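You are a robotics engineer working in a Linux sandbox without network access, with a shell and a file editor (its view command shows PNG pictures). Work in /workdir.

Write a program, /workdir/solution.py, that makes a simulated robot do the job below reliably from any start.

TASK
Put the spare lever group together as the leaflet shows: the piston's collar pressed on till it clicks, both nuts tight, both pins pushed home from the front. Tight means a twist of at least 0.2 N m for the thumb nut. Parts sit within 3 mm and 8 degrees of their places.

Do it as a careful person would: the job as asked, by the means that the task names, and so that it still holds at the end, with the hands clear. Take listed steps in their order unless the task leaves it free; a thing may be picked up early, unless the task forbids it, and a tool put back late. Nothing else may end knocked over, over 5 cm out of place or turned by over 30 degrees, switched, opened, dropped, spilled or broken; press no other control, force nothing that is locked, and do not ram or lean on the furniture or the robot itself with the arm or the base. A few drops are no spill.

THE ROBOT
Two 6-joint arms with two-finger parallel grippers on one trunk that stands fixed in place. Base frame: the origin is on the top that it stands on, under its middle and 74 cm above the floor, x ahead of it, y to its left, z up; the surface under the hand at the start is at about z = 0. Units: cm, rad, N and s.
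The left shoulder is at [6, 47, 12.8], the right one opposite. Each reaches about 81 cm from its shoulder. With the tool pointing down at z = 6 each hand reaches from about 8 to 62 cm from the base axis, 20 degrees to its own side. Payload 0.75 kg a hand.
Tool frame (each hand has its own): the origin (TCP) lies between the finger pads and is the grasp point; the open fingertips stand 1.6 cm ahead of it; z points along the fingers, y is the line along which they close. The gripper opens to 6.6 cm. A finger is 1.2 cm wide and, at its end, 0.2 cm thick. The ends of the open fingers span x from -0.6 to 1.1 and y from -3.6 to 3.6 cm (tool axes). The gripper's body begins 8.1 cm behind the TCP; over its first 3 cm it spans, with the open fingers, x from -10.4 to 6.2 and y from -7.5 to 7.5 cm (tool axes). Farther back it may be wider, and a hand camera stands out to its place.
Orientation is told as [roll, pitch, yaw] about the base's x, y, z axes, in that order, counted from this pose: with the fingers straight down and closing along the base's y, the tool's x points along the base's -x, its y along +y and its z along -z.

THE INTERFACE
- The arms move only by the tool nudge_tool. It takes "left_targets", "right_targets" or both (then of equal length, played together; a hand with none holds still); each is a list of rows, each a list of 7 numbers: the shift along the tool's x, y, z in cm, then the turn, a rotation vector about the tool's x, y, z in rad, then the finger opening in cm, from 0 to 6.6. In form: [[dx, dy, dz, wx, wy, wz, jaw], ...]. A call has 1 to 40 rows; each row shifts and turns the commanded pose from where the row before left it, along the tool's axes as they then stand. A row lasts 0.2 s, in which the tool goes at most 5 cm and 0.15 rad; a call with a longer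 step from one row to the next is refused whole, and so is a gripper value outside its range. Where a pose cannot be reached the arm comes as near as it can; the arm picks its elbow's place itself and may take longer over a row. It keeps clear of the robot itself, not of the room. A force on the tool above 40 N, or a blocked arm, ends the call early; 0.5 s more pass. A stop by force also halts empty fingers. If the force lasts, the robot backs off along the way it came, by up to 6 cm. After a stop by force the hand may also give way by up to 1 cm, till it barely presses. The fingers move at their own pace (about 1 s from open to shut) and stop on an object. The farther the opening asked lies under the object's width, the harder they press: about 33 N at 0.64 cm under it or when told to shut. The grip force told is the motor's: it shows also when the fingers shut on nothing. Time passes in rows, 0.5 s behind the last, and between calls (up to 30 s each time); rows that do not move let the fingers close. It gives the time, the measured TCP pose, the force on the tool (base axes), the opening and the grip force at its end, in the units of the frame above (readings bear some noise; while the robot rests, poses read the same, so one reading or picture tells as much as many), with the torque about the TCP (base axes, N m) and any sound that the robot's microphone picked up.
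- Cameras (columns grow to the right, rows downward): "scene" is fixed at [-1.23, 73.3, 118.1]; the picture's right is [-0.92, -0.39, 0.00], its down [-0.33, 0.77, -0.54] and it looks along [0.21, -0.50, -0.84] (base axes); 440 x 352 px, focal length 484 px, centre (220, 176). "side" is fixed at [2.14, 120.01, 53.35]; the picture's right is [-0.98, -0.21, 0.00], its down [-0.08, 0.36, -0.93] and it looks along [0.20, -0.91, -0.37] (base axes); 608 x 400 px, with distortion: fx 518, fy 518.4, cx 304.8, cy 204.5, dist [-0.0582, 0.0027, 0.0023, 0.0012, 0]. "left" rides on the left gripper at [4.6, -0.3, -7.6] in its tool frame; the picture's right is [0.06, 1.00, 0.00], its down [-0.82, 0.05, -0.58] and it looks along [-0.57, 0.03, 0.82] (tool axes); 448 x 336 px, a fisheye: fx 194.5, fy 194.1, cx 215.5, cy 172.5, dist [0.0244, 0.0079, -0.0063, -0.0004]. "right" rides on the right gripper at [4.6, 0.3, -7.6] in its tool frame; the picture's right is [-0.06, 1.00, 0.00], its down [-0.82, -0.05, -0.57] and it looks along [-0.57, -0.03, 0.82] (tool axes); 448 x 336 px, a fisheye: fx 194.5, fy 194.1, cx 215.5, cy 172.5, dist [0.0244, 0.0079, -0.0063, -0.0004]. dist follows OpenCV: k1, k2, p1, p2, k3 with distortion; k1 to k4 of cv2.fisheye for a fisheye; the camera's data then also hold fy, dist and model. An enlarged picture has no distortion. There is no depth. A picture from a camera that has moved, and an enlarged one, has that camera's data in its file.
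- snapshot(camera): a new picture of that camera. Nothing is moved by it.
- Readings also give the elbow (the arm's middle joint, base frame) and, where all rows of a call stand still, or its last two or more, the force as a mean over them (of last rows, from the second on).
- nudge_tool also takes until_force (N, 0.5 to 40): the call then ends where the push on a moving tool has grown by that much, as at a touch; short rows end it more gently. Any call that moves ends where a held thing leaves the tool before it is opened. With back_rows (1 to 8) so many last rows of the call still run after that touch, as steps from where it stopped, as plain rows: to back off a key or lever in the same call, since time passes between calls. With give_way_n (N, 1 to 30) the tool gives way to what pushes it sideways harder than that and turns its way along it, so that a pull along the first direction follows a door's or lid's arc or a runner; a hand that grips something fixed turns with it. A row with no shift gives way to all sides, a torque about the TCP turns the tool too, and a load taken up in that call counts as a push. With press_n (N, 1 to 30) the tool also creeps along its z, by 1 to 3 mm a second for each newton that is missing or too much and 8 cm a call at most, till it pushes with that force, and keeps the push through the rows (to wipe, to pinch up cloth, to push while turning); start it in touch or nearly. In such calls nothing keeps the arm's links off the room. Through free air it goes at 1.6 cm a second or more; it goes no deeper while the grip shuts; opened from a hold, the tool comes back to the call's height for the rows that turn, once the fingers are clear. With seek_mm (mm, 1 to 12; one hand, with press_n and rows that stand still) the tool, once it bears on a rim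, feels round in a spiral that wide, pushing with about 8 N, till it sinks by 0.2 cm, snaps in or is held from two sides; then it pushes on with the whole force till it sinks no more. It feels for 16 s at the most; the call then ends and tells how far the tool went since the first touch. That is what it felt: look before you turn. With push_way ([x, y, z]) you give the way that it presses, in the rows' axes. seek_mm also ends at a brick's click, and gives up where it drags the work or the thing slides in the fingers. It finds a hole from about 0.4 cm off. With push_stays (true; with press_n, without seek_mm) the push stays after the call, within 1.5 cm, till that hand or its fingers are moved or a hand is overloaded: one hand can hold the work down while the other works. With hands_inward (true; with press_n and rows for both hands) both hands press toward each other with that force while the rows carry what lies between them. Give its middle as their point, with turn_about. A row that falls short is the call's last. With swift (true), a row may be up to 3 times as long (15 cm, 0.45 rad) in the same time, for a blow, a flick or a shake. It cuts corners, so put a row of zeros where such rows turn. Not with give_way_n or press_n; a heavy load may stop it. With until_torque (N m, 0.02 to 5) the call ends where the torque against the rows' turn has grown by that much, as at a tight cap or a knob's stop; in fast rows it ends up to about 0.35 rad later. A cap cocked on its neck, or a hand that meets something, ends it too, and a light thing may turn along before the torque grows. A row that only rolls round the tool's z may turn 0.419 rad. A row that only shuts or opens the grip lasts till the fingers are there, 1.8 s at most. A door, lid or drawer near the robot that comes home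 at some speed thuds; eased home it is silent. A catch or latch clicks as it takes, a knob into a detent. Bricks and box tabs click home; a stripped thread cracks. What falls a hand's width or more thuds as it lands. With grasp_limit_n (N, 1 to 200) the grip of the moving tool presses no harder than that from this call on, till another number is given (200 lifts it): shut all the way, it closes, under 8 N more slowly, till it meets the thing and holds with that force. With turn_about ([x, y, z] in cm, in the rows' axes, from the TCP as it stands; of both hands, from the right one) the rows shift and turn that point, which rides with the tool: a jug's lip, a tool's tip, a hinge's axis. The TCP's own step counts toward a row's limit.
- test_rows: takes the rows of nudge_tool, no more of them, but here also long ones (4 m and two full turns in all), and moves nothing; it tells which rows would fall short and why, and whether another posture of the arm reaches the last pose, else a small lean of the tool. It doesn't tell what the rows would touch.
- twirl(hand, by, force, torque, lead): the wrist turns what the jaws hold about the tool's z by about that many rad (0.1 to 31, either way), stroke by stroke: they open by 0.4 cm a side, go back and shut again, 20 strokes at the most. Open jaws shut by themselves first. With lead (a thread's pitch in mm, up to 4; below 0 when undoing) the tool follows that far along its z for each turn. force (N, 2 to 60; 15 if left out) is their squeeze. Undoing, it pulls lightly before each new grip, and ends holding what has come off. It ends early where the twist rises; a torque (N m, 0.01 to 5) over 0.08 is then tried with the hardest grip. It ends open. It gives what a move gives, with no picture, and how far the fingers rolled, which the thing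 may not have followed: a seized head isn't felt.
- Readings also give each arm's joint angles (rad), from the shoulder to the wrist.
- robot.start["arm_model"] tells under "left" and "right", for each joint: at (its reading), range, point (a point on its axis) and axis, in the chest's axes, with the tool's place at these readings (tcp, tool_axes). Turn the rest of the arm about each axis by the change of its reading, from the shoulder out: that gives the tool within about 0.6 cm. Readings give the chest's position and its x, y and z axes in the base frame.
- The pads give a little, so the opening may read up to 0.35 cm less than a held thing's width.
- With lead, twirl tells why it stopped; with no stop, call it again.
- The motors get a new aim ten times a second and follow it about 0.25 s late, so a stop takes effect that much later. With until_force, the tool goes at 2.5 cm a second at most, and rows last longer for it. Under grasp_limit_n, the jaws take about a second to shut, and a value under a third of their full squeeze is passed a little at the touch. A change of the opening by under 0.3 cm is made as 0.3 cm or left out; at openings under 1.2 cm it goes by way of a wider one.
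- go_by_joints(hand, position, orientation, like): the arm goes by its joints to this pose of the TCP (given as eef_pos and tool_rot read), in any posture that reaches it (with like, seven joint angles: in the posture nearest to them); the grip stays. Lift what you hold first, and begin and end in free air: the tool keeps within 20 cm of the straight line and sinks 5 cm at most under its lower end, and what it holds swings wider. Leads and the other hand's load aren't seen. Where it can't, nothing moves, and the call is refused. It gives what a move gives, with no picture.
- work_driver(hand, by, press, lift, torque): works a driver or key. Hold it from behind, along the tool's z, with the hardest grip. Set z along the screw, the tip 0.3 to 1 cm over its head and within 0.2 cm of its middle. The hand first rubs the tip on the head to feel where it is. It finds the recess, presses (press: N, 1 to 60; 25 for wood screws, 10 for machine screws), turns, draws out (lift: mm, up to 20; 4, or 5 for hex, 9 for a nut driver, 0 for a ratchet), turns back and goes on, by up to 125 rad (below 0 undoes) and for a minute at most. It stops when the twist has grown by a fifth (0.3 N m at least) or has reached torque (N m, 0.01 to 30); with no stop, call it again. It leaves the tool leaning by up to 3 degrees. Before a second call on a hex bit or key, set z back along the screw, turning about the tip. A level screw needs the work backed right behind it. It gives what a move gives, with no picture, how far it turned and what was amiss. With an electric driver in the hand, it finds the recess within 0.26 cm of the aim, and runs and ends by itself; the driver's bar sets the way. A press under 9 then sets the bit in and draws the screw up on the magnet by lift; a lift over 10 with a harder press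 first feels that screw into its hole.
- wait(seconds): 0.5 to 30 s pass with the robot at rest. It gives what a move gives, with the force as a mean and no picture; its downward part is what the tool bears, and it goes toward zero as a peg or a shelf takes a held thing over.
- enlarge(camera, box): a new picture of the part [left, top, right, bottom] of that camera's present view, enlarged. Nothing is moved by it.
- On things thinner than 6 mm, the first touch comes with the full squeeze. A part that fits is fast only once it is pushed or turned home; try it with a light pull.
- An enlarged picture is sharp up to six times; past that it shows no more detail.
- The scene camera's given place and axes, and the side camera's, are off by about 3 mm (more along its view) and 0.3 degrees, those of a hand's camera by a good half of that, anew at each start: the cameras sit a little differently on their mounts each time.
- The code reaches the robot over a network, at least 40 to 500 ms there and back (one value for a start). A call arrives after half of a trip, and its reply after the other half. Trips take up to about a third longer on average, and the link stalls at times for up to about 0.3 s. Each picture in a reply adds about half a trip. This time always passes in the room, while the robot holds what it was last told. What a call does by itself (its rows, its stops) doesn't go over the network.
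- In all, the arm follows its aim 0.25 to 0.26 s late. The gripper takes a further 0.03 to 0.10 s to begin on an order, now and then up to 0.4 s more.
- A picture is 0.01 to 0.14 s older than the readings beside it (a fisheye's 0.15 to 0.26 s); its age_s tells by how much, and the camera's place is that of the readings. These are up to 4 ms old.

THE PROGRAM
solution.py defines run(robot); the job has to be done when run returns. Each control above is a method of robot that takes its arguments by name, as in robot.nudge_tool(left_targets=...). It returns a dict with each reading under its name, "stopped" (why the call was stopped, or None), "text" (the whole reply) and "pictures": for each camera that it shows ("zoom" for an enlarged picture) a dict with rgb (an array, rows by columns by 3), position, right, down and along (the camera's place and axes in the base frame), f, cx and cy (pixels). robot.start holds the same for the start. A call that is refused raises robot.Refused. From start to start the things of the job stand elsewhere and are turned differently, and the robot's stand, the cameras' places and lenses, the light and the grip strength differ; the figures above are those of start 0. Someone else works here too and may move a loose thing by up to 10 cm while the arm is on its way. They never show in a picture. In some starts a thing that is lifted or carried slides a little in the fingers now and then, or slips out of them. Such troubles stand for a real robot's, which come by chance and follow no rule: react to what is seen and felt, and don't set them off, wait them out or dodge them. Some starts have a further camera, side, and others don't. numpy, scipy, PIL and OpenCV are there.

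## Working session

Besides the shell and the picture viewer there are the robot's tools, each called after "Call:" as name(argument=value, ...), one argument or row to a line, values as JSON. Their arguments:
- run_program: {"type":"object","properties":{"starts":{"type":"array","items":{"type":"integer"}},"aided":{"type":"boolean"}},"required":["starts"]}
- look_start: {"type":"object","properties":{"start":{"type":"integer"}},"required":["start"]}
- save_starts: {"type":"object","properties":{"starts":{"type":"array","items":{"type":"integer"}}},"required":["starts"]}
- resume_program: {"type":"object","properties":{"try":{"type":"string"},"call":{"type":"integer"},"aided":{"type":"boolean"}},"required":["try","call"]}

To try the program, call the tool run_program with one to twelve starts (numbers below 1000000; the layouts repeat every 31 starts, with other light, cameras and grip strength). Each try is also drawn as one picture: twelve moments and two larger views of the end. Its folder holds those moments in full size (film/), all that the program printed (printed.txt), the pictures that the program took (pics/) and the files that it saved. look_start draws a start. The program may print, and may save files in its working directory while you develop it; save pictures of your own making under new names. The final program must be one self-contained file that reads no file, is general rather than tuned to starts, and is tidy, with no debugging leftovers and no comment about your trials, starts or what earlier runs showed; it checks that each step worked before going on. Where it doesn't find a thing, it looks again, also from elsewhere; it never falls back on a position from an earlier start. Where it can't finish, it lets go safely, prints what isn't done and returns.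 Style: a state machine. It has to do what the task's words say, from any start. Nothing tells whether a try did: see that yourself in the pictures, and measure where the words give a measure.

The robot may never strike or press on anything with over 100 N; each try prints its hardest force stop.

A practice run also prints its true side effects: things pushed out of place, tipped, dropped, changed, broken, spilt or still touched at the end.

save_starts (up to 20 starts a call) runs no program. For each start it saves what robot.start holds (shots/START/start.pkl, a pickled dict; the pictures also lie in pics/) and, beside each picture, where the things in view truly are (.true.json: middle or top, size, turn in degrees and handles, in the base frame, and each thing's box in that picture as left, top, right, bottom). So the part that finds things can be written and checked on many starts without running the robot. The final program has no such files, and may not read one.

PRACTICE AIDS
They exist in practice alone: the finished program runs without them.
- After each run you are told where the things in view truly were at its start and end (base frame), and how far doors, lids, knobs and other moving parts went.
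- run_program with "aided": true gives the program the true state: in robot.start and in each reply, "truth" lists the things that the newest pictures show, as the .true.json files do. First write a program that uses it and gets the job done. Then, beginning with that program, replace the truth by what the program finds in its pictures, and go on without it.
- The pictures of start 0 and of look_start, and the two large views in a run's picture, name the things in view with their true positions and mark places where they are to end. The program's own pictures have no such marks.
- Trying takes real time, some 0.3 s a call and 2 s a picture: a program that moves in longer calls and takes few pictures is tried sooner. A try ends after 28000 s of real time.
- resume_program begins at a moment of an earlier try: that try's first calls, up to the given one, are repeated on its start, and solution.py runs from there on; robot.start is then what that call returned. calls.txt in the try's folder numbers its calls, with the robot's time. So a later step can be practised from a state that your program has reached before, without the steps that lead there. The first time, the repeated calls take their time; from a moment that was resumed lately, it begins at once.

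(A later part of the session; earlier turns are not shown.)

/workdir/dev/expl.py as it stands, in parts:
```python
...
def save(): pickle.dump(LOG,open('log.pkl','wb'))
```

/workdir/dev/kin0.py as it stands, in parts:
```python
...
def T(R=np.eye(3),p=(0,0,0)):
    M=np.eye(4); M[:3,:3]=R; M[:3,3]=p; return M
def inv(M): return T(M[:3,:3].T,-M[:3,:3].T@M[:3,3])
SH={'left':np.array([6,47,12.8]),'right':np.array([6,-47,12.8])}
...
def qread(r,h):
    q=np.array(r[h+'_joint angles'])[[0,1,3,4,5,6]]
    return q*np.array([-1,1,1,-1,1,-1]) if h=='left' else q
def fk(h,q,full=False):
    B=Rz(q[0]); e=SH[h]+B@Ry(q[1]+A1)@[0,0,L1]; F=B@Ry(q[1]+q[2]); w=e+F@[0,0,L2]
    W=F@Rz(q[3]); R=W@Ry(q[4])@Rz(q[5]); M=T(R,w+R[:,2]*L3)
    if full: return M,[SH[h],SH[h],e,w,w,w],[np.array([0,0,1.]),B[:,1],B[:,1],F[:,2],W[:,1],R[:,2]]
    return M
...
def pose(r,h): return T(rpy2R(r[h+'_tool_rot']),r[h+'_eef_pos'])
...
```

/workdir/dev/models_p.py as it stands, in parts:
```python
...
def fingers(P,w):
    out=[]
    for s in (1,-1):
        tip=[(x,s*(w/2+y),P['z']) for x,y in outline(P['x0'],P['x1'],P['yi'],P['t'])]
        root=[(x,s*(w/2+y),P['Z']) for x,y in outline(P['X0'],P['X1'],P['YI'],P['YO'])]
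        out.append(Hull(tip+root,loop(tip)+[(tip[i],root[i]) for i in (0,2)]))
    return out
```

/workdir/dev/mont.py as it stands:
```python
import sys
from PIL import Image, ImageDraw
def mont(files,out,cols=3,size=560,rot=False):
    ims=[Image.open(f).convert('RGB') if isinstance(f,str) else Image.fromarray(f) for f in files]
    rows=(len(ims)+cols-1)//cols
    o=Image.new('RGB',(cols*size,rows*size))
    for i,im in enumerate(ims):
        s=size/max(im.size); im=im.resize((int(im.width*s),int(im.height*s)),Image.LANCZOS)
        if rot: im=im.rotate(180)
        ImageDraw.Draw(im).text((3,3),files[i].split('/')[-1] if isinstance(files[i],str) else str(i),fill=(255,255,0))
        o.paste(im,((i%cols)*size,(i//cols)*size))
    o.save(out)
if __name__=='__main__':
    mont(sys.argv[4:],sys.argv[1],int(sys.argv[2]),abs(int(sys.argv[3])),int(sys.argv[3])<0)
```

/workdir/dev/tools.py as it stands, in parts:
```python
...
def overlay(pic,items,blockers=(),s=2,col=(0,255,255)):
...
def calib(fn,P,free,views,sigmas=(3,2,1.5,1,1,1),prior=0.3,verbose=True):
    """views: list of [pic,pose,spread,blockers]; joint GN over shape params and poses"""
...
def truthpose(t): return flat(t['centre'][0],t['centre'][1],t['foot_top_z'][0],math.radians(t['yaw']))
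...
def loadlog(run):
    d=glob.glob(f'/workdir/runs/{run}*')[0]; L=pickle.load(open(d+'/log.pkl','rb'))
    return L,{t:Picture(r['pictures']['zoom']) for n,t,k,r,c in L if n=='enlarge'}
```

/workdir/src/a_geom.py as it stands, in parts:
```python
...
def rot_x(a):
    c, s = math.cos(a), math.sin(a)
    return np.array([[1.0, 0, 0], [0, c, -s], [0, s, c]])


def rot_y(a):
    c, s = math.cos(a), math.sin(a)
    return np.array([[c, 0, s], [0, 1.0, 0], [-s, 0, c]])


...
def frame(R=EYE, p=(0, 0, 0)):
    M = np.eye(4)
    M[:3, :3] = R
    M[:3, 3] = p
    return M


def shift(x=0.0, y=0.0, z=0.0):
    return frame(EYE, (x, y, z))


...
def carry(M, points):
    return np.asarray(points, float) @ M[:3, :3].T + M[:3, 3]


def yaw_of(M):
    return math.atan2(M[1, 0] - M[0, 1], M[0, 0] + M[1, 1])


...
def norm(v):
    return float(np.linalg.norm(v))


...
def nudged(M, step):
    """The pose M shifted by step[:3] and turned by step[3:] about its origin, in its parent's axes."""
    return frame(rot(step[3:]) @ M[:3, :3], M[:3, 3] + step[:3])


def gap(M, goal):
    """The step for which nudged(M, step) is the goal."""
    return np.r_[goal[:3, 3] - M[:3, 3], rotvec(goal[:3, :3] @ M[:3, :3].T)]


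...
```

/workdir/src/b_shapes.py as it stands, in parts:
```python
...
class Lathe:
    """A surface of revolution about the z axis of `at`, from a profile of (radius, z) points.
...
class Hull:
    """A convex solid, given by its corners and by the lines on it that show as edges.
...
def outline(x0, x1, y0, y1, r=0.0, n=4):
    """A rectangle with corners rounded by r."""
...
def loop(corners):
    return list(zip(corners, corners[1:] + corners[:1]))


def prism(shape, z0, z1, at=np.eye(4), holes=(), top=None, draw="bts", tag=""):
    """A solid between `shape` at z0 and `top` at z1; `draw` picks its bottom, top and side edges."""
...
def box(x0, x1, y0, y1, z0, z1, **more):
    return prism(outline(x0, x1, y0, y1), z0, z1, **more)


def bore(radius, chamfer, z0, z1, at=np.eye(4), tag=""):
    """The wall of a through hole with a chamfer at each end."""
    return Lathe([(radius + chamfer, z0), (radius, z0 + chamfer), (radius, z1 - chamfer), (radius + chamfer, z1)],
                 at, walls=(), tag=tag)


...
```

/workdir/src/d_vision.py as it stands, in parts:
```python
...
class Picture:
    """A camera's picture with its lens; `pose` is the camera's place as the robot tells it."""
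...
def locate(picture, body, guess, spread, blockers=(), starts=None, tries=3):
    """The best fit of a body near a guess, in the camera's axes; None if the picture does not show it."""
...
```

```bash
cd /workdir/dev && cat > lay.py <<'E'
from tools import *
import kin0 as K
def layout(i):
    W={}
    for f in glob.glob(f'/workdir/shots/{i}/pics/*.true.json'):
        for t in json.load(open(f))['things']:
            W.setdefault(t['name'],{})[tuple(t['centre'])]=t
    return {k:list(v.values()) for k,v in W.items()}
if __name__=='__main__':
  def slack(h,p):
    w=np.array(p)+[0,0,19.97]-K.SH[h]; return math.sqrt(max(60.3**2-w[2]**2,0))-math.hypot(w[0],w[1])
  names=set()
  for i in range(31):
    W=layout(i); names|=set(W)
    H=truthpose(W['spare group head'][0])@shift(-4)
    s=f"{i:2d} bore {H[0,3]:5.1f} {H[1,3]:5.1f} yaw {math.degrees(yaw_of(H)):5.0f} "
    for h in K.SH:
        s+=f"| {h[0]} bore24 {slack(h,carry(H,[0,0,24])):5.1f} bore17 {slack(h,carry(H,[0,0,17])):5.1f} st {slack(h,carry(H,[0,4.6,14])):5.1f} {slack(h,carry(H,[0,-4.6,14])):5.1f} "
    B=W['parts board'][0]
    s+=f"| B {B['centre'][0]:.0f} {B['centre'][1]:.0f} {B['yaw']:.0f} |"
    for n in ('cylinder liner','piston','piston seal','spacer ring','piston collar'):
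        for t in W.get(n,[]): s+=' '+''.join(h[0] for h in K.SH if slack(h,t['centre'][:2]+[t['size'][2]+4])>0)+'.'
    print(s)
  print(names)
E
python3 lay.py
```

```text
 0 bore  26.9   2.0 yaw    89 | l bore24   2.0 bore17   5.6 st   8.7   4.7 | r bore24  -1.7 bore17   2.0 st   4.7   1.3 | B 34 -23 -63 | l. l. l. l. l. l.
 1 bore  24.2  12.8 yaw  -102 | l bore24  12.9 bore17  16.5 st  14.6  20.5 | r bore24 -10.9 bore17  -7.3 st  -6.6  -5.8 | B 35 -24 -124 | l. l. l. l. l. l.
 2 bore  32.2   7.5 yaw   -80 | l bore24   4.2 bore17   7.9 st   7.1  10.7 | r bore24  -8.9 bore17  -5.3 st  -6.8  -1.5 | B 27 -24 -91 | l. l. l. l. l. l.Traceback (most recent call last):
  File "/workdir/dev/lay.py", line 19, in <module>
    B=W['parts board'][0]
      ~^^^^^^^^^^^^^^^
KeyError: 'parts board'
```

```bash
cd /workdir/dev && python3 - <<'E'
s=open('lay.py').read()
s=s.replace("B=W['parts board'][0]","B=W.get('parts board',W['cylinder cover'])[0]")
open('lay.py','w').write(s)
E
python3 lay.py
```

```text
 0 bore  26.9   2.0 yaw    89 | l bore24   2.0 bore17   5.6 st   8.7   4.7 | r bore24  -1.7 bore17   2.0 st   4.7   1.3 | B 34 -23 -63 | l. l. l. l. l. l.
 1 bore  24.2  12.8 yaw  -102 | l bore24  12.9 bore17  16.5 st  14.6  20.5 | r bore24 -10.9 bore17  -7.3 st  -6.6  -5.8 | B 35 -24 -124 | l. l. l. l. l. l.
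 2 bore  32.2   7.5 yaw   -80 | l bore24   4.2 bore17   7.9 st   7.1  10.7 | r bore24  -8.9 bore17  -5.3 st  -6.8  -1.5 | B 27 -24 -91 | l. l. l. l. l. l.
 3 bore  40.1  -8.1 yaw  -179 | l bore24 -13.2 bore17  -9.6 st -12.4  -4.5 | r bore24  -0.1 bore17   3.5 st   8.1   1.3 | B 28 -28 -93 | l. l. l. lr. l. l.
 4 bore  31.1  11.2 yaw   -99 | l bore24   7.8 bore17  11.5 st   9.4  15.7 | r bore24 -11.7 bore17  -8.1 st  -8.2  -5.9 | B 28 -24 -109 | l. l. l. lr. l. l.
 5 bore  32.9  -7.9 yaw    12 | l bore24  -9.5 bore17  -5.9 st  -0.2  -9.2 | r bore24   4.2 bore17   7.8 st   5.8  12.1 | B 36 -24 -95 | l. l. l. lr. l. l.
 6 bore  26.9   0.9 yaw  -154 | l bore24   1.0 bore17   4.6 st   1.2  10.4 | r bore24  -0.6 bore17   3.0 st   7.1   1.2 | B 22 -19 -96 | l. l. l. r. l. l.
 7 bore  34.2 -10.3 yaw    -2 | l bore24 -12.2 bore17  -8.6 st  -3.4 -11.5 | r bore24   5.3 bore17   8.9 st   6.3  13.8 | B 36 -29 -90 | lr. l. l. l. l. l.
 8 bore  35.0  -6.3 yaw  -160 | l bore24  -9.1 bore17  -5.4 st  -8.8   0.3 | r bore24   1.7 bore17   5.3 st   9.0   3.8 | B 31 -28 -94 | l. l. l. l. l. l.
 9 bore  32.3  -2.7 yaw   -84 | l bore24  -4.6 bore17  -1.0 st  -1.6   1.8 | r bore24   0.1 bore17   3.8 st   2.1   7.6 | B 30 -25 -89 | l. l. lr. l. . l.
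10 bore  36.3   8.2 yaw   -90 | l bore24   2.4 bore17   6.0 st   4.3   9.9 | r bore24 -11.4 bore17  -7.7 st  -8.8  -4.4 | B 30 -25 -111 | l. l. l. l. l. l.
11 bore  36.8  10.1 yaw   -93 | l bore24   3.5 bore17   7.2 st   5.1  11.4 | r bore24 -13.3 bore17  -9.6 st -10.5  -6.6 | B 30 -24 -121 | l. l. l. l. l. l.
12 bore  38.2  10.2 yaw   -74 | l bore24   2.8 bore17   6.4 st   5.5   9.4 | r bore24 -14.1 bore17 -10.4 st -12.6  -6.0 | B 31 -20 -91 | l. l. l. l. l. l.
13 bore  43.5   1.4 yaw  -140 | l bore24  -7.4 bore17  -3.8 st  -7.2   2.0 | r bore24  -9.6 bore17  -5.9 st  -3.9  -5.9 | B 24 -21 -95 | lr. l. l. l. l. l.
14 bore  22.9  -8.9 yaw     7 | l bore24  -6.8 bore17  -3.2 st   2.6  -6.5 | r bore24   9.9 bore17  13.5 st  10.8  18.6 | B 28 -30 -68 | l. l. l. l. r. l.
15 bore  35.6   2.6 yaw   -88 | l bore24  -1.7 bore17   1.9 st   0.6   5.4 | r bore24  -6.1 bore17  -2.5 st  -3.9   1.1 | B 37 -30 -92 | l. l. l. r. l. .
16 bore  35.6  10.4 yaw   -90 | l bore24   4.5 bore17   8.2 st   6.4  12.1 | r bore24 -13.0 bore17  -9.3 st -10.4  -6.1 | B 35 -24 -88 | l. l. l. r. l. l.
17 bore  22.7  -0.1 yaw    92 | l bore24   1.6 bore17   5.3 st   7.7   4.9 | r bore24   1.8 bore17   5.4 st   8.2   4.8 | B 22 -19 -87 | l. l. l. l. l. l.
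18 bore  34.2   7.6 yaw   -93 | l bore24   3.2 bore17   6.8 st   5.0  10.7 | r bore24  -9.8 bore17  -6.2 st  -7.0  -3.2 | B 29 -24 -108 | l. l. l. lr. l. l.
19 bore  32.5  12.1 yaw   -89 | l bore24   7.8 bore17  11.4 st   9.8  15.2 | r bore24 -13.2 bore17  -9.5 st -10.4  -6.5 | B 27 -21 -60 | l. l. lr. l. l. l.
20 bore  20.5   7.6 yaw   -75 | l bore24   9.6 bore17  13.2 st  13.8  14.6 | r bore24  -4.8 bore17  -1.2 st  -2.4   2.2 | B 35 -24 -89 | l. l. l. r. l. l.
21 bore  22.3  10.7 yaw   -67 | l bore24  11.8 bore17  15.4 st  16.3  16.5 | r bore24  -8.3 bore17  -4.7 st  -6.5  -0.7 | B 37 -22 -84 | l. l. l. l. l. l.
22 bore  30.4   7.4 yaw   -77 | l bore24   5.1 bore17   8.7 st   8.3  11.2 | r bore24  -8.0 bore17  -4.4 st  -6.0  -0.5 | B 34 -22 -86 | l. l. l. l. l. l.
23 bore  35.5   3.3 yaw   -84 | l bore24  -1.1 bore17   2.5 st   1.4   5.7 | r bore24  -6.7 bore17  -3.0 st  -4.7   0.8 | B 30 -25 -104 | . l. l. lr. . l.
24 bore  34.7   0.2 yaw   -90 | l bore24  -3.3 bore17   0.3 st  -1.0   3.8 | r bore24  -3.6 bore17   0.0 st  -1.3   3.5 | B 29 -24 -95 | . l. l. lr. l. l.
25 bore  46.2  -1.6 yaw    91 | l bore24 -11.4 bore17  -7.8 st  -3.8  -9.6 | r bore24  -9.0 bore17  -5.4 st  -1.2  -7.4 | B 25 -29 -60 | lr. l. l. lr. l. l.
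26 bore  31.0   7.4 yaw   -97 | l bore24   4.8 bore17   8.4 st   6.6  12.4 | r bore24  -8.2 bore17  -4.6 st  -4.9  -2.1 | B 30 -25 -90 | l. l. l. l. l. l.
27 bore  31.1  -0.7 yaw   177 | l bore24  -2.3 bore17   1.3 st  -1.4   6.5 | r bore24  -1.0 bore17   2.6 st   7.9  -0.4 | B 28 -24 -88 | l. l. l. l. l. l.
28 bore  20.3  -4.7 yaw     2 | l bore24  -2.1 bore17   1.6 st   7.2  -1.7 | r bore24   7.0 bore17  10.6 st   7.5  16.1 | B 23 -20 -89 | l. l. l. l. r. l.
29 bore  31.1   5.1 yaw   -90 | l bore24   2.8 bore17   6.4 st   5.1   9.8 | r bore24  -6.2 bore17  -2.6 st  -3.5   0.5 | B 28 -22 -99 | l. l. lr. lr. r. l.
30 bore  18.5  23.3 yaw   166 | l bore24  24.9 bore17  28.5 st  26.1  32.9 | r bore24 -19.8 bore17 -16.2 st -10.4 -19.6 | B 31 -22 -84 | l. l. l. lr. l. l.
{'cross pin', 'cylinder cover', 'mill crank', 'piston seal', 'crank nut', 'hand lever', 'spare group head', 'lever group leaflet', 'thumb nut', 'spacer ring', 'parts board', 'cylinder liner', 'piston collar', 'piston', 'mill hopper'}
```

```bash
cd /workdir && cat dev/mont.py && python3 dev/mont.py /tmp/m.png 2 608 runs/006_start10/grip0.0.png runs/006_start10/grip0.8.png runs/006_start10/grip1.6.png runs/006_start10/grip2.3.png
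```

```text
import sys
from PIL import Image, ImageDraw
def mont(files,out,cols=3,size=560,rot=False):
    ims=[Image.open(f).convert('RGB') if isinstance(f,str) else Image.fromarray(f) for f in files]
    rows=(len(ims)+cols-1)//cols
    o=Image.new('RGB',(cols*size,rows*size))
    for i,im in enumerate(ims):
        s=size/max(im.size); im=im.resize((int(im.width*s),int(im.height*s)),Image.LANCZOS)
        if rot: im=im.rotate(180)
        ImageDraw.Draw(im).text((3,3),files[i].split('/')[-1] if isinstance(files[i],str) else str(i),fill=(255,255,0))
        o.paste(im,((i%cols)*size,(i//cols)*size))
    o.save(out)
if __name__=='__main__':
    mont(sys.argv[4:],sys.argv[1],int(sys.argv[2]),abs(int(sys.argv[3])),int(sys.argv[3])<0)
```

View /tmp/m.png

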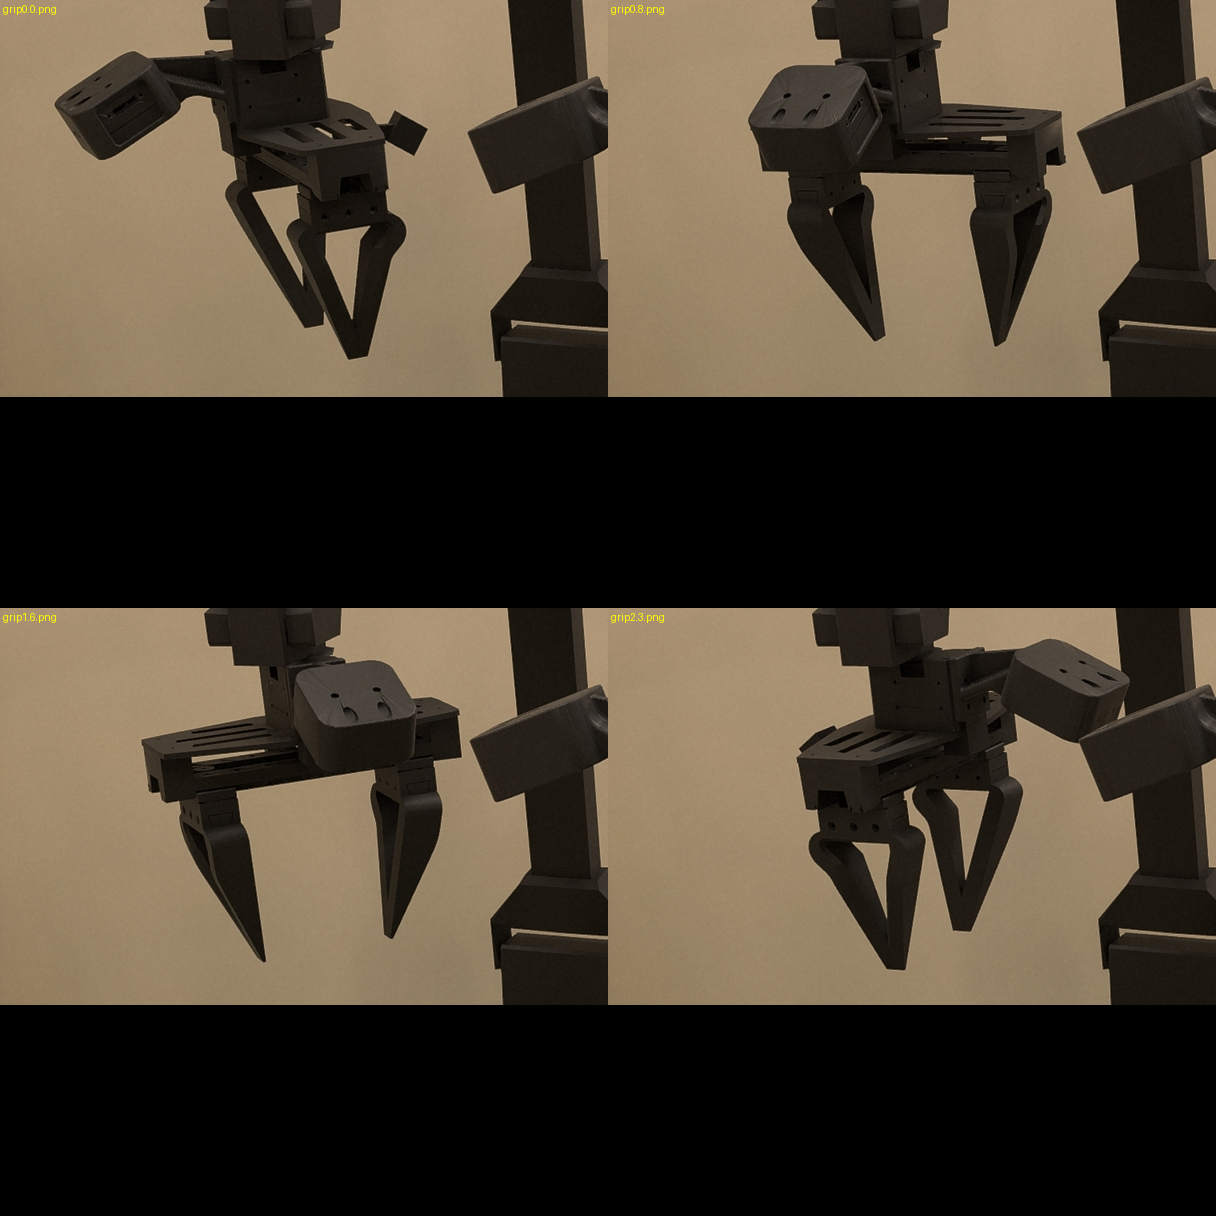

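```bash
cd /workdir/dev && cat > g1.py <<'E'
from tools import *
import kin0 as K
L,pics=loadlog('006')
last=None; V=[]
for n,tag,k,r,c in L:
    if 'left_eef_pos' in r: last=r
    if tag.startswith('grip'): V.append([pics[tag],inv(pics[tag].pose)@K.pose(last,'right')])
GP=dict(x0=-0.45,x1=0.75,z=1.6,t=0.2,yi=0.0,X0=-2.7,X1=2.9,YI=0.7,YO=2.9,Z=-4.8,mx0=-2.0,mx1=2.2,my0=1.2,my1=3.2,mz0=-8.0,mz1=-6.0,bx0=-2.0,bx1=2.0,by=7.5,bz0=-10.5,bz1=-8.1)
def grip(P,w=6.6):
    out=[]
    for s in (1,-1):
        tip=[(x,s*(w/2+y),P['z']) for x,y in outline(P['x0'],P['x1'],P['yi'],P['t'])]
        root=[(x,s*(w/2+y),P['Z']) for x,y in outline(P['X0'],P['X1'],P['YI'],P['YO'])]
        out.append(Hull(tip+root,loop(tip)+list(zip(tip,root))))
        out.append(box(P['mx0'],P['mx1'],s*(w/2+P['my0']),s*(w/2+P['my1']),P['mz0'],P['mz1']))
    out.append(box(P['bx0'],P['bx1'],-P['by'],P['by'],P['bz0'],P['bz1']))
    return out
if __name__=='__main__':
    ims=[]
    for v in V:
        f=locate(v[0],grip(GP),v[1],np.diag([.5]*3+[.03]*3)**2,tries=8); print(f.score,gap(v[1],f.pose)); v[1]=f.pose; v+=[np.diag([.3]*3+[.02]*3)**2,()]
    P=calib(grip,GP,[k for k in GP if k not in('z','by','x0','yi')],V,(5,4,3,2,1.5,1.5))
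    for v in V: ims.append(overlay(v[0],[(grip(P),v[1])])[:,100:1000])
    mont(ims,'/tmp/m.png',2,700)
    pickle.dump((P,[v[1] for v in V]),open('/tmp/grip.pkl','wb'))
E
python3 g1.py
```

```text
0.3002102845205869 [ 0.472 -0.336  0.17   0.042 -0.044 -0.085]
0.243891419610572 [ 0.683  0.236 -0.903  0.046 -0.007 -0.029]
0.29478935085800867 [-0.092 -0.7    1.364 -0.012 -0.005 -0.065]
0.2641448170522106 [-0.57  -0.046  1.03   0.03   0.011 -0.044]
score [0.48 0.53 0.45 0.36]
x1=0.575±0.026, t=0.090±0.019, X0=-2.622±0.089, X1=1.978±0.066, YI=0.644±0.029, YO=3.070±0.118, Z=-4.952±0.256, mx0=-1.875±0.031, mx1=1.792±0.040, my0=0.777±0.014, my1=2.722±0.014, mz0=-7.786±0.025, mz1=-5.648±0.022, bx0=-1.789±0.039, bx1=2.335±0.032, bz0=-9.955±0.023, bz1=-7.572±0.023
```

View /tmp/m.png

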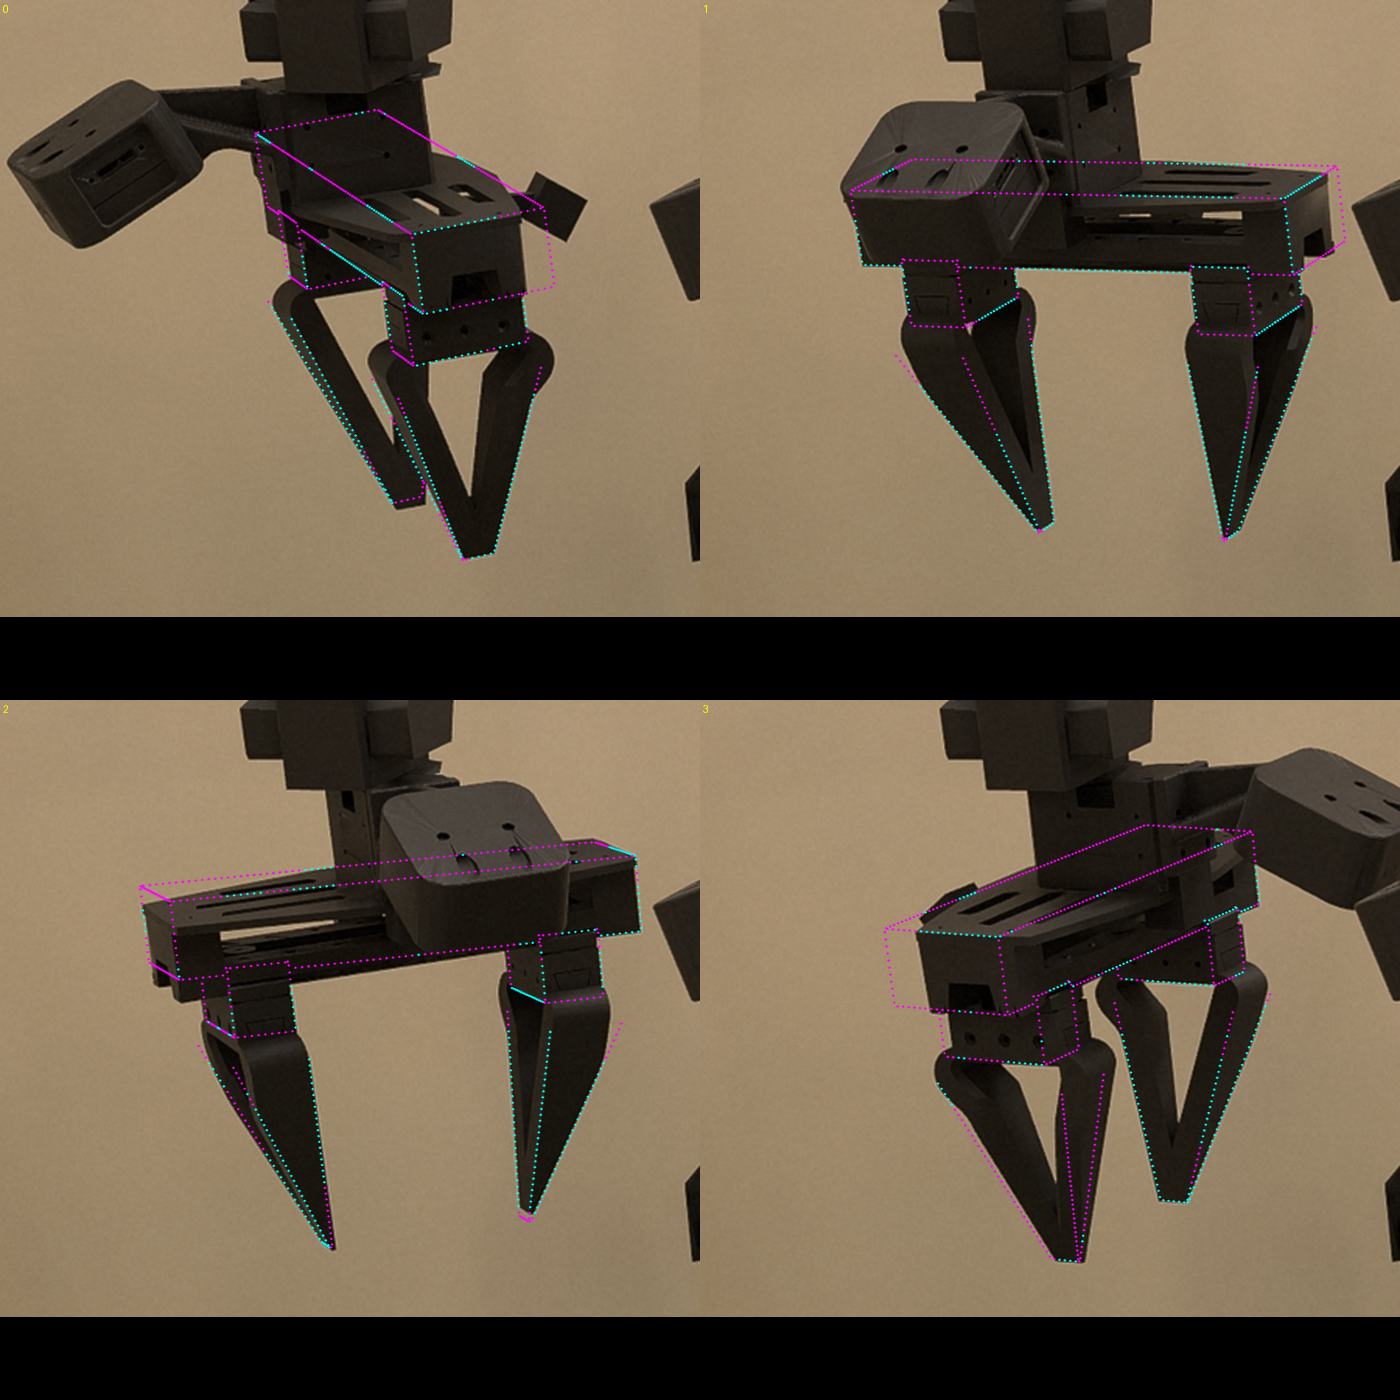

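```bash
cd /workdir
cd dev && python3 - <<'E'
from tools import *
import kin0 as K
L,pics=loadlog('005')
n=0
for name,tag,k,r,c in L:
    if name=='enlarge' and n<8:
        n+=1; p=r['pictures']['zoom']; print(k,[x for x in r if x!='pictures'],{a:p[a] for a in p if a in('f','fy','cx','cy','age_s')},p['rgb'].shape)
print(r['text'][:300])
L,pics=loadlog('006')
for name,tag,k,r,c in L:
    if name=='enlarge' and (tag in('tipsleft5','scenepiston','sidepiston')):
        p=r['pictures']['zoom']; print(k,{a:p[a] for a in p if a in('f','fy','cx','cy','age_s')},p['rgb'].shape, r['text'])
ms=[]
for i in range(31):
    s=pickle.load(open(f'/workdir/shots/{i}/start.pkl','rb'))
    e=[gap(K.fk(h,K.qread(s,h)),K.pose(s,h))[:3] for h in K.SH]
    ms.append(np.r_[s['chest position'],s['left_eef_pos'],s['right_eef_pos'],e[0],e[1],s['pictures']['scene']['position'],s['pictures']['scene']['f']])
ms=np.array(ms); print(ms.min(0)); print(ms.max(0))
print(s['arm_model']['left'])
E
```

```text
{'camera': 'left', 'box': [120, 60, 320, 220]} ['stopped', 'text', '1.81 times; it has an f, cx and cy of its own', 'truth'] {'f': 352.9, 'cx': 211.6, 'cy': 302.8, 'age_s': 0.212} (448, 448, 3)
{'camera': 'right', 'box': [120, 60, 320, 220]} ['stopped', 'text', '1.81 times; it has an f, cx and cy of its own', 'truth'] {'f': 352.9, 'cx': 211.6, 'cy': 302.8, 'age_s': 0.216} (448, 448, 3)
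{'camera': 'left', 'box': [140, 22, 283, 164]} ['stopped', 'text', '2.36 times; it has an f, cx and cy of its own', 'truth'] {'f': 459.3, 'cx': 237.6, 'cy': 468.0, 'age_s': 0.212} (448, 448, 3)
{'camera': 'left', 'box': [86, 0, 283, 187]} ['stopped', 'text', '1.43 times; it has an f, cx and cy of its own', 'truth'] {'f': 278.0, 'cx': 311.5, 'cy': 419.8, 'age_s': 0.212} (448, 448, 3)
{'camera': 'left', 'box': [252, 76, 306, 130]} ['stopped', 'text', '6.45 times; it has an f, cx and cy of its own', 'truth'] {'f': 1254.2, 'cx': -238.3, 'cy': 729.8, 'age_s': 0.202} (448, 448, 3)
{'camera': 'left', 'box': [136, 20, 288, 172]} ['stopped', 'text', '2.20 times; it has an f, cx and cy of its own', 'truth'] {'f': 428.6, 'cx': 235.4, 'cy': 448.9, 'age_s': 0.213} (448, 448, 3)
{'camera': 'left', 'box': [76, 0, 288, 181]} ['stopped', 'text', '1.28 times; it has an f, cx and cy of its own', 'truth'] {'f': 249.6, 'cx': 315.2, 'cy': 412.6, 'age_s': 0.203} (448, 448, 3)
{'camera': 'left', 'box': [253, 95, 309, 151]} ['stopped', 'text', '6.54 times; it has an f, cx and cy of its own', 'truth'] {'f': 1272.6, 'cx': -249.3, 'cy': 584.7, 'age_s': 0.217} (448, 448, 3)
3.06 times; it has an f, cx and cy of its own
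{'camera': 'left', 'box': [115, 70, 315, 270]} {'f': 361.2, 'cx': 225.3, 'cy': 230.6, 'age_s': 0.235} (448, 448, 3) 1.86 times; it has an f, cx and cy of its own
{'camera': 'side', 'box': [182, 263, 254, 336]} {'f': 2791.9, 'cx': 774.3, 'cy': -315.4, 'age_s': 0.035} (397, 608, 3) 5.39 times; it has an f, cx and cy of its own
{'camera': 'scene', 'box': [220, 74, 264, 119]} {'f': 3347.4, 'cx': 47.9, 'cy': 797.9, 'age_s': 0.031} (352, 440, 3) 7.82 times; it has an f, cx and cy of its own
[ -0.02   -0.02   12.78   26.86    1.09   20.42   26.84  -49.08   24.24   -0.037  -0.041  -0.052  -0.032  -0.057  -0.053 -40.52  -50.85   65.01  339.2  ]
[  0.02    0.03   12.82   39.7    47.12   32.58   38.63  -11.79   37.4     0.052   0.057   0.066   0.061   0.06    0.052  62.65  104.5   130.83  483.6  ]
{'at': [0.86882, 0.07889, 0.0, 1.42175, 0.00052, 1.65178, 0.86848], 'range': [[-3.05433, 3.05433], [-1.81514, 1.22173], [0.0, 0.0], [0.03491, 3.10669], [-3.05433, 3.05433], [-1.8326, 2.19911], [-3.05433, 3.05433]], 'point': [[6.0, 47.0, -4.8], [6.0, 47.0, 0.0], [6.0, 47.0, 0.0], [11.36, 40.66, 29.44], [24.24, 25.43, 30.84], [30.68, 17.81, 31.54], [30.61, 17.89, 21.07]], 'axis': [[0.0, 0.0, -1.0], [0.7636, 0.6457, 0.0], [0.0, 0.0, 0.0], [0.7636, 0.6457, 0.0], [-0.6441, 0.7617, -0.07], [0.7636, 0.6456, -0.0005], [0.0074, -0.008, 0.9999]], 'slides': [False, False, False, False, False, False, False], 'tcp': [30.54, 17.97, 11.57], 'tool_axes': [[-1.0, -0.0003, 0.0066], [-0.0003, 1.0, 0.008], [-0.0066, 0.008, -0.9999]]}
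```

```bash
cd /workdir && cat > src/c_parts.py <<'E'
# ---------------------------------------------------------------- solids, for keeping clear

def block(x0, x1, y0, y1, z0, z1, corner=0.0, hole=0.0, at=np.eye(4)):
    """A solid: its pose, and its half sizes, corner radius and the radius of a hole along its z."""
    middle = shift((x0 + x1) / 2, (y0 + y1) / 2, (z0 + z1) / 2)
    return at @ middle, np.array([(x1 - x0) / 2, (y1 - y0) / 2, (z1 - z0) / 2, corner, hole])


def column(r, z0, z1, hole=0.0, at=np.eye(4)):
    return block(-r, r, -r, r, z0, z1, r, hole, at)


def posed(pose, solids):
    return [(pose @ at, size) for at, size in solids]


def skin(corners, spacing):
    """Points on the sides of a solid given by two matching loops of corners, and on its ends."""
    low, high = (np.array(c, float) for c in corners)
    levels = np.linspace(0, 1, int(math.ceil(np.linalg.norm(high - low, axis=1).max() / spacing)) + 1)
    points = []
    for t in levels:
        ring = low + (high - low) * t
        for a, b in zip(ring, np.roll(ring, -1, 0)):
            points.append(np.linspace(a, b, int(math.ceil(norm(b - a) / spacing + 1e-6)), endpoint=False))
    for ring in (low, high):
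        n = int(math.ceil(max(norm(ring[1] - ring[0]), norm(ring[2] - ring[1])) / spacing)) + 1
        points += [np.linspace(a, b, n)[1:-1] for a, b in
                   zip(np.linspace(ring[0], ring[1], n)[1:-1], np.linspace(ring[3], ring[2], n)[1:-1])]
    return np.vstack(points)


def solid_skin(solid, spacing):
    at, (x, y, z, corner, _) = solid
    points = skin([[(a, b, h) for a, b in outline(-x, x, -y, y)] for h in (-z, z)], spacing)
    core = np.clip(points[:, :2], [corner - x, corner - y], [x - corner, y - corner])
    off = points[:, :2] - core
    points[:, :2] = core + off * np.minimum(1, corner / (np.linalg.norm(off, axis=1, keepdims=True) + 1e-9))
    return carry(at, points)


class Room:
    """Solids, the table and other clutter, with the distance from points to the nearest of them."""

    def __init__(self, solids, clutter=None, table=True):
        self.back = np.array([inv(at)[:3] for at, _ in solids]).reshape(-1, 3, 4)
        self.size = np.array([size for _, size in solids]).reshape(-1, 5)
        self.clutter, self.table = clutter, table

    def distance(self, points, within=6.0):
        nearest = np.minimum(points[:, 2], within) if self.table else np.full(len(points), within)
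        if self.clutter:
            nearest = np.minimum(nearest, self.clutter.distance(points))
        middle = (points.min(0) + points.max(0)) / 2
        span = norm(points.max(0) - middle) + within
        near = np.linalg.norm(np.maximum(np.abs(self.back @ np.r_[middle, 1]) - self.size[:, :3], 0), axis=1) < span
        if near.any():
            local = np.abs(self.back[near, :, :3] @ points.T + self.back[near, :, 3:])
            x, y, z, corner, hole = self.size[near].T[:, :, None]
            across = outside(local[:, 0] - x + corner, local[:, 1] - y + corner) - corner
            across = np.where(hole > 0, np.maximum(across, hole - np.hypot(local[:, 0], local[:, 1])), across)
            nearest = np.minimum(nearest, outside(across, local[:, 2] - z).min(0))
        return nearest


def outside(a, b):
    """The signed distance to the quadrant in which a and b are both below zero."""
    return np.hypot(np.maximum(a, 0), np.maximum(b, 0)) + np.minimum(np.maximum(a, b), 0)


# ---------------------------------------------------------------- the parts, each in its own frame

class Kind:
    """A kind of part: the shapes that show, the solids to keep clear of, and its symmetry about z (0: round)."""

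    def __init__(self, name, body, solids, symmetry):
        self.name, self.body, self.solids, self.symmetry = name, body, solids, symmetry
        self.points = np.vstack([solid_skin(s, 0.9) for s in solids])
        self.low, self.high = self.points.min(0), self.points.max(0)
        self.middle = (self.low + self.high) / 2
        self.radius = float(np.linalg.norm(self.points - self.middle, axis=1).max())


ALONG_X, ALONG_Y = frame(rot_y(math.pi / 2)), frame(rot_x(-math.pi / 2))
POST_X, STUD_Y, STUD_TOP, PIVOT_Z, ROD_TOP, LINER_TOP = -4.8, 4.6, 11.52, 14.8, 15.8, 9.4


def tongue(x, hole_z):
    """The flat end with a cross hole that the post and the piston rod have."""
    flats = outline(x - 0.68, x + 0.68, -0.4, 0.4)
    return [prism(flats, hole_z - 0.8, hole_z + 0.68, holes=[((x, 0, hole_z), (0, 1, 0), 0.435)], tag="tongue"),
            prism(flats, hole_z + 0.68, hole_z + 1, top=outline(x - 0.5, x + 0.5, -0.22, 0.22), draw="ts", tag="tongue"),
            bore(0.343, 0.08, -0.4, 0.4, shift(x, 0, hole_z) @ ALONG_Y, tag="tongue")]


def ring(inner, outer, c):
    return [Lathe([(inner, c), (inner, 0.8 - c), (inner + c, 0.8), (outer - c, 0.8), (outer, 0.8 - c), (outer, c),
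                   (outer - c, 0), (inner + c, 0), (inner, c)], walls=(4,), mute=(6, 7, 8))]


def cheek(y0, y1):
    pivots = (0.0, POST_X)
    return [prism(outline(-6.0, 2.6, -0.8, 0.8, 0.27, 2), y0, y1, ALONG_Y,
                  holes=[((x, 0, 0), (0, 0, 1), 0.435) for x in pivots]),
            *(bore(0.344, 0.08, y0, y1, shift(x) @ ALONG_Y) for x in pivots)]


HEAD = Kind(
    "group head",
    [box(-6.56, 14.58, -5.35, 5.35, 0, 1.2),
     box(4.8, 10.86, -4.31, -2.9, 1.1, 1.22, draw="t", tag="label"),
     Lathe([(3.9, 1.2), (3.9, 2.24), (3.4, 2.74), (3.4, 8.12)], mute=(0, 2, 3), walls=()),
     prism(outline(-3.5, 3.5, -5.8, 5.8, 1.58), 8.12, 9.12, holes=[((0, 0, 0), (0, 0, 1), 2.865)]),
     Lathe([(2.855, 9.12), (2.745, 9.01), (2.745, 3.0)], mute=(2,), walls=()),
     *(Lathe([(0.38, 9.12), (0.38, STUD_TOP - 0.08), (0.3, STUD_TOP), (0, STUD_TOP)], shift(0, y))
       for y in (STUD_Y, -STUD_Y)),
     Lathe([(0.795, 1.2), (0.795, 14.0), (0, 14.0)], shift(POST_X), mute=(0,)),
     *tongue(POST_X, PIVOT_Z),
     box(11.55, 13.51, -1.27, 1.27, 1.2, 13.58)],
    [block(-6.56, 14.58, -5.35, 5.35, 0, 1.2), column(3.9, 1.2, 8.12, 2.745),
     block(-3.5, 3.5, -5.8, 5.8, 8.12, 9.12, 1.58, 2.745),
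     column(0.38, 9.12, STUD_TOP, at=shift(0, STUD_Y)), column(0.38, 9.12, STUD_TOP, at=shift(0, -STUD_Y)),
     column(0.8, 1.2, 14.0, at=shift(POST_X)), block(POST_X - 0.68, POST_X + 0.68, -0.4, 0.4, 14.0, ROD_TOP),
     block(11.55, 13.51, -1.27, 1.27, 1.2, 13.58)], 1)
BOARD_BLOCKS = [(-11.5, 11.5, -13, 13, 0, 0.8), (1, 10, 0, 2.03, 0.8, 4.82), (-9.52, -2.56, 7.34, 10.71, 0.8, 3.03),
                (6, 8.48, 7.34, 10.71, 0.8, 2.75), (-10, -3.05, -0.37, 0.37, 0.8, 1.8), (-10, -3.05, -5.37, -4.63, 0.8, 1.8)]
BOARD = Kind("parts board", [box(*b) for b in BOARD_BLOCKS], [block(*b) for b in BOARD_BLOCKS], 1)
LINER = Kind(
    "liner",
    [Lathe([(2.42, 0), (2.42, 6.27), (2.55, 6.4), (3.0, 6.4), (3.0, 6.1), (2.715, 6.1), (2.715, 0.15), (2.565, 0),
            (2.42, 0)], walls=(3, 5), mute=(7, 8))],
    [column(2.715, 0, 6.1, 2.42), column(3.0, 6.1, 6.4, 2.42)], 0)
PISTON = Kind(
    "piston",
    [Lathe([(0, 0), (2.35, 0), (2.35, 0.78), (1.39, 0.78), (1.39, 2.98), (1.19, 3.18), (0.795, 3.18)], tag="foot"),
     Lathe([(0.795, 3.18), (0.795, 10.93), (0.725, 11.0), (0, 11.0)], mute=(0,), tag="rod"),
     *tongue(0, 11.8)],
    [column(2.35, 0, 0.8), column(1.39, 0.8, 3.2), column(0.8, 3.2, 11.0), block(-0.68, 0.68, -0.4, 0.4, 11.0, 12.8)], 2)
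SEAL = Kind("seal", ring(1.45, 2.4, 0.08), [column(2.4, 0, 0.8, 1.45)], 0)
SPACER = Kind("spacer ring", ring(1.43, 2.3, 0.087), [column(2.3, 0, 0.8, 1.43)], 0)
COLLAR = Kind(
    "collar",
    [Lathe([(0.828, 0), (0.828, 1.6), (1.25, 1.6), (1.35, 1.5), (1.35, 0.4), (2.2, 0.4), (2.2, 0), (0.828, 0)],
           walls=(3, 5), mute=(7,))],
    [column(2.2, 0, 0.4, 0.83), column(1.35, 0.4, 1.6, 0.83)], 0)
COVER_HOLES = [(0, 0.845), (STUD_Y, 0.454), (-STUD_Y, 0.454)]
COVER = Kind(
    "cover",
    [prism(outline(-2.9, 2.9, -5.8, 5.8, 1.39), 0, 1, holes=[((0, y, 0), (0, 0, 1), r + 0.125) for y, r in COVER_HOLES]),
     *(bore(r, 0.115, 0, 1, shift(0, y)) for y, r in COVER_HOLES)],
    [block(-2.9, 2.9, -5.8, 5.8, 0, 1, 1.39, 0.845)], 2)
NUT = Kind("thumb nut", [Lathe([(0, 0), (1.29, 0), (1.29, 1.6), (0, 1.6)])], [column(1.3, 0, 1.6)], 0)
LEVER = Kind(
    "lever",
    [*cheek(0.44, 0.84), *cheek(-0.84, -0.44), box(-4.08, -3.52, -0.44, 0.44, -0.8, 0.8),
     box(0.73, 2.6, -0.44, 0.44, -0.8, 0.8), Lathe([(0.48, 2.6), (0.48, 8.02)], ALONG_X),
     Lathe([(0, 8.02), (0.77, 8.02), (1.08, 9.19), (1.08, 16.02), (0.68, 16.84), (0, 16.84)], ALONG_X, mute=(2, 3))],
    [block(-6.0, 2.6, -0.84, 0.84, -0.8, 0.8), column(0.48, 2.6, 8.02, at=ALONG_X),
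     column(1.1, 8.02, 16.84, at=ALONG_X)], 1)
PIN = Kind(
    "pin",
    [Lathe([(0, -1.6), (0.61, -1.6), (0.69, -1.52), (0.69, 0), (0.3, 0)], mute=(2,), tag="head"),
     Lathe([(0.3, 0), (0.3, 2.2), (0.12, 2.5), (0, 2.5)], mute=(0, 1), tag="shaft")],
    [column(0.69, -1.6, 0), column(0.3, 0, 2.5)], 0)

# Where the board keeps its parts.
ON_BOARD = [(COVER, shift(-6.54, -2.49, 1.8)), (LEVER, shift(-5.35, 9.03, 3.9)),
            (PIN, shift(2.97, -0.05, 3.37) @ ALONG_Y), (PIN, shift(8.0, -0.05, 3.37) @ ALONG_Y)]
BOARD_TOP = 0.8


# ---------------------------------------------------------------- the hand, in the tool's frame

JAW_MAX = 6.6
PINCH = np.array([0.2, 0.0, 1.6])  # between the ends of the fingertips
FINGER_LOOPS = [[(x, y, z) for x, y in outline(*span)] for z, span in (
    (1.6, (-0.36, 0.76, 0.0, 0.12)), (-3.5, (-2.3, 1.9, 0.5, 2.6)), (-5.0, (-2.9, 2.5, 0.65, 2.8)),
    (-7.8, (-2.0, 2.0, 0.75, 2.8)))]
PALM = [block(-2.4, 2.4, -7.5, 7.5, -10.1, -7.7), block(2.4, 6.2, -1.4, 1.4, -9.8, -7.0),
        block(-11.0, -2.4, -2.3, 2.3, -14.5, -8.1), block(-3.2, 3.2, -3.5, 3.5, -22.0, -10.1)]
FINGER_SKIN = np.vstack([skin(FINGER_LOOPS[i:i + 2], spacing) for i, spacing in enumerate((0.5, 0.9, 1.2))])
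PALM_SKIN = np.vstack([solid_skin(s, 1.6) for s in PALM])


def finger_points(width):
    side = FINGER_SKIN + (0, width / 2, 0)
    return np.vstack([side, side * (1, -1, 1)])


def finger_body(width):
    """The fingers as the hand's camera sees them."""
    body = []
    for sign in (1, -1):
        tip, root = ([(x, sign * (y + width / 2), z) for x, y, z in ring] for ring in FINGER_LOOPS[:2])
        body.append(Hull(tip + root, loop(tip)))
    return body


E
cat > dev/f1.py <<'E'
from tools import *
import kin0 as K
# fingers seen in run 005 with the mounts from the multi-view fit
D,H,B=pickle.load(open('/tmp/em.pkl','rb'))
L,pics=loadlog('005')
print([(t,k) for n,t,k,r,c in L if n=='enlarge'][:2])
ims=[]
for h,err in (('left',[0.07,0.12,0.21,0,0.0024,0.0016]),('right',[-0.08,0.04,-0.14,0,0.0017,0.0012])):
    mount=inv(K.pose(L[0][3],h))@Picture(L[0][3]['pictures'][h]).pose@nudged(np.eye(4),np.array(err))
    print(mount[:3,3])
    p=[Picture(r['pictures']['zoom']) for n,t,k,r,c in L if n=='enlarge' and k['camera']==h][0]
    P=dict(x0=-.36,x1=.76,z=1.6,t=.12,yi=0,X0=-2.3,X1=1.9,YI=.5,YO=2.6,Z=-3.5)
    ims.append(overlay(p,[(fingers(P,6.6),inv(mount))],s=3)[150:900])
mont(ims,'/tmp/m.png',1,1344)
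from PIL import Image
Image.fromarray(np.vstack(ims)).save('/tmp/m.png')
E
cd dev && python3 f1.py
```

```text
[('tips', {'camera': 'left', 'box': [120, 60, 320, 220]}), ('tips', {'camera': 'right', 'box': [120, 60, 320, 220]})]
[ 4.538 -0.147 -7.447]
[ 4.741  0.299 -7.778]
```

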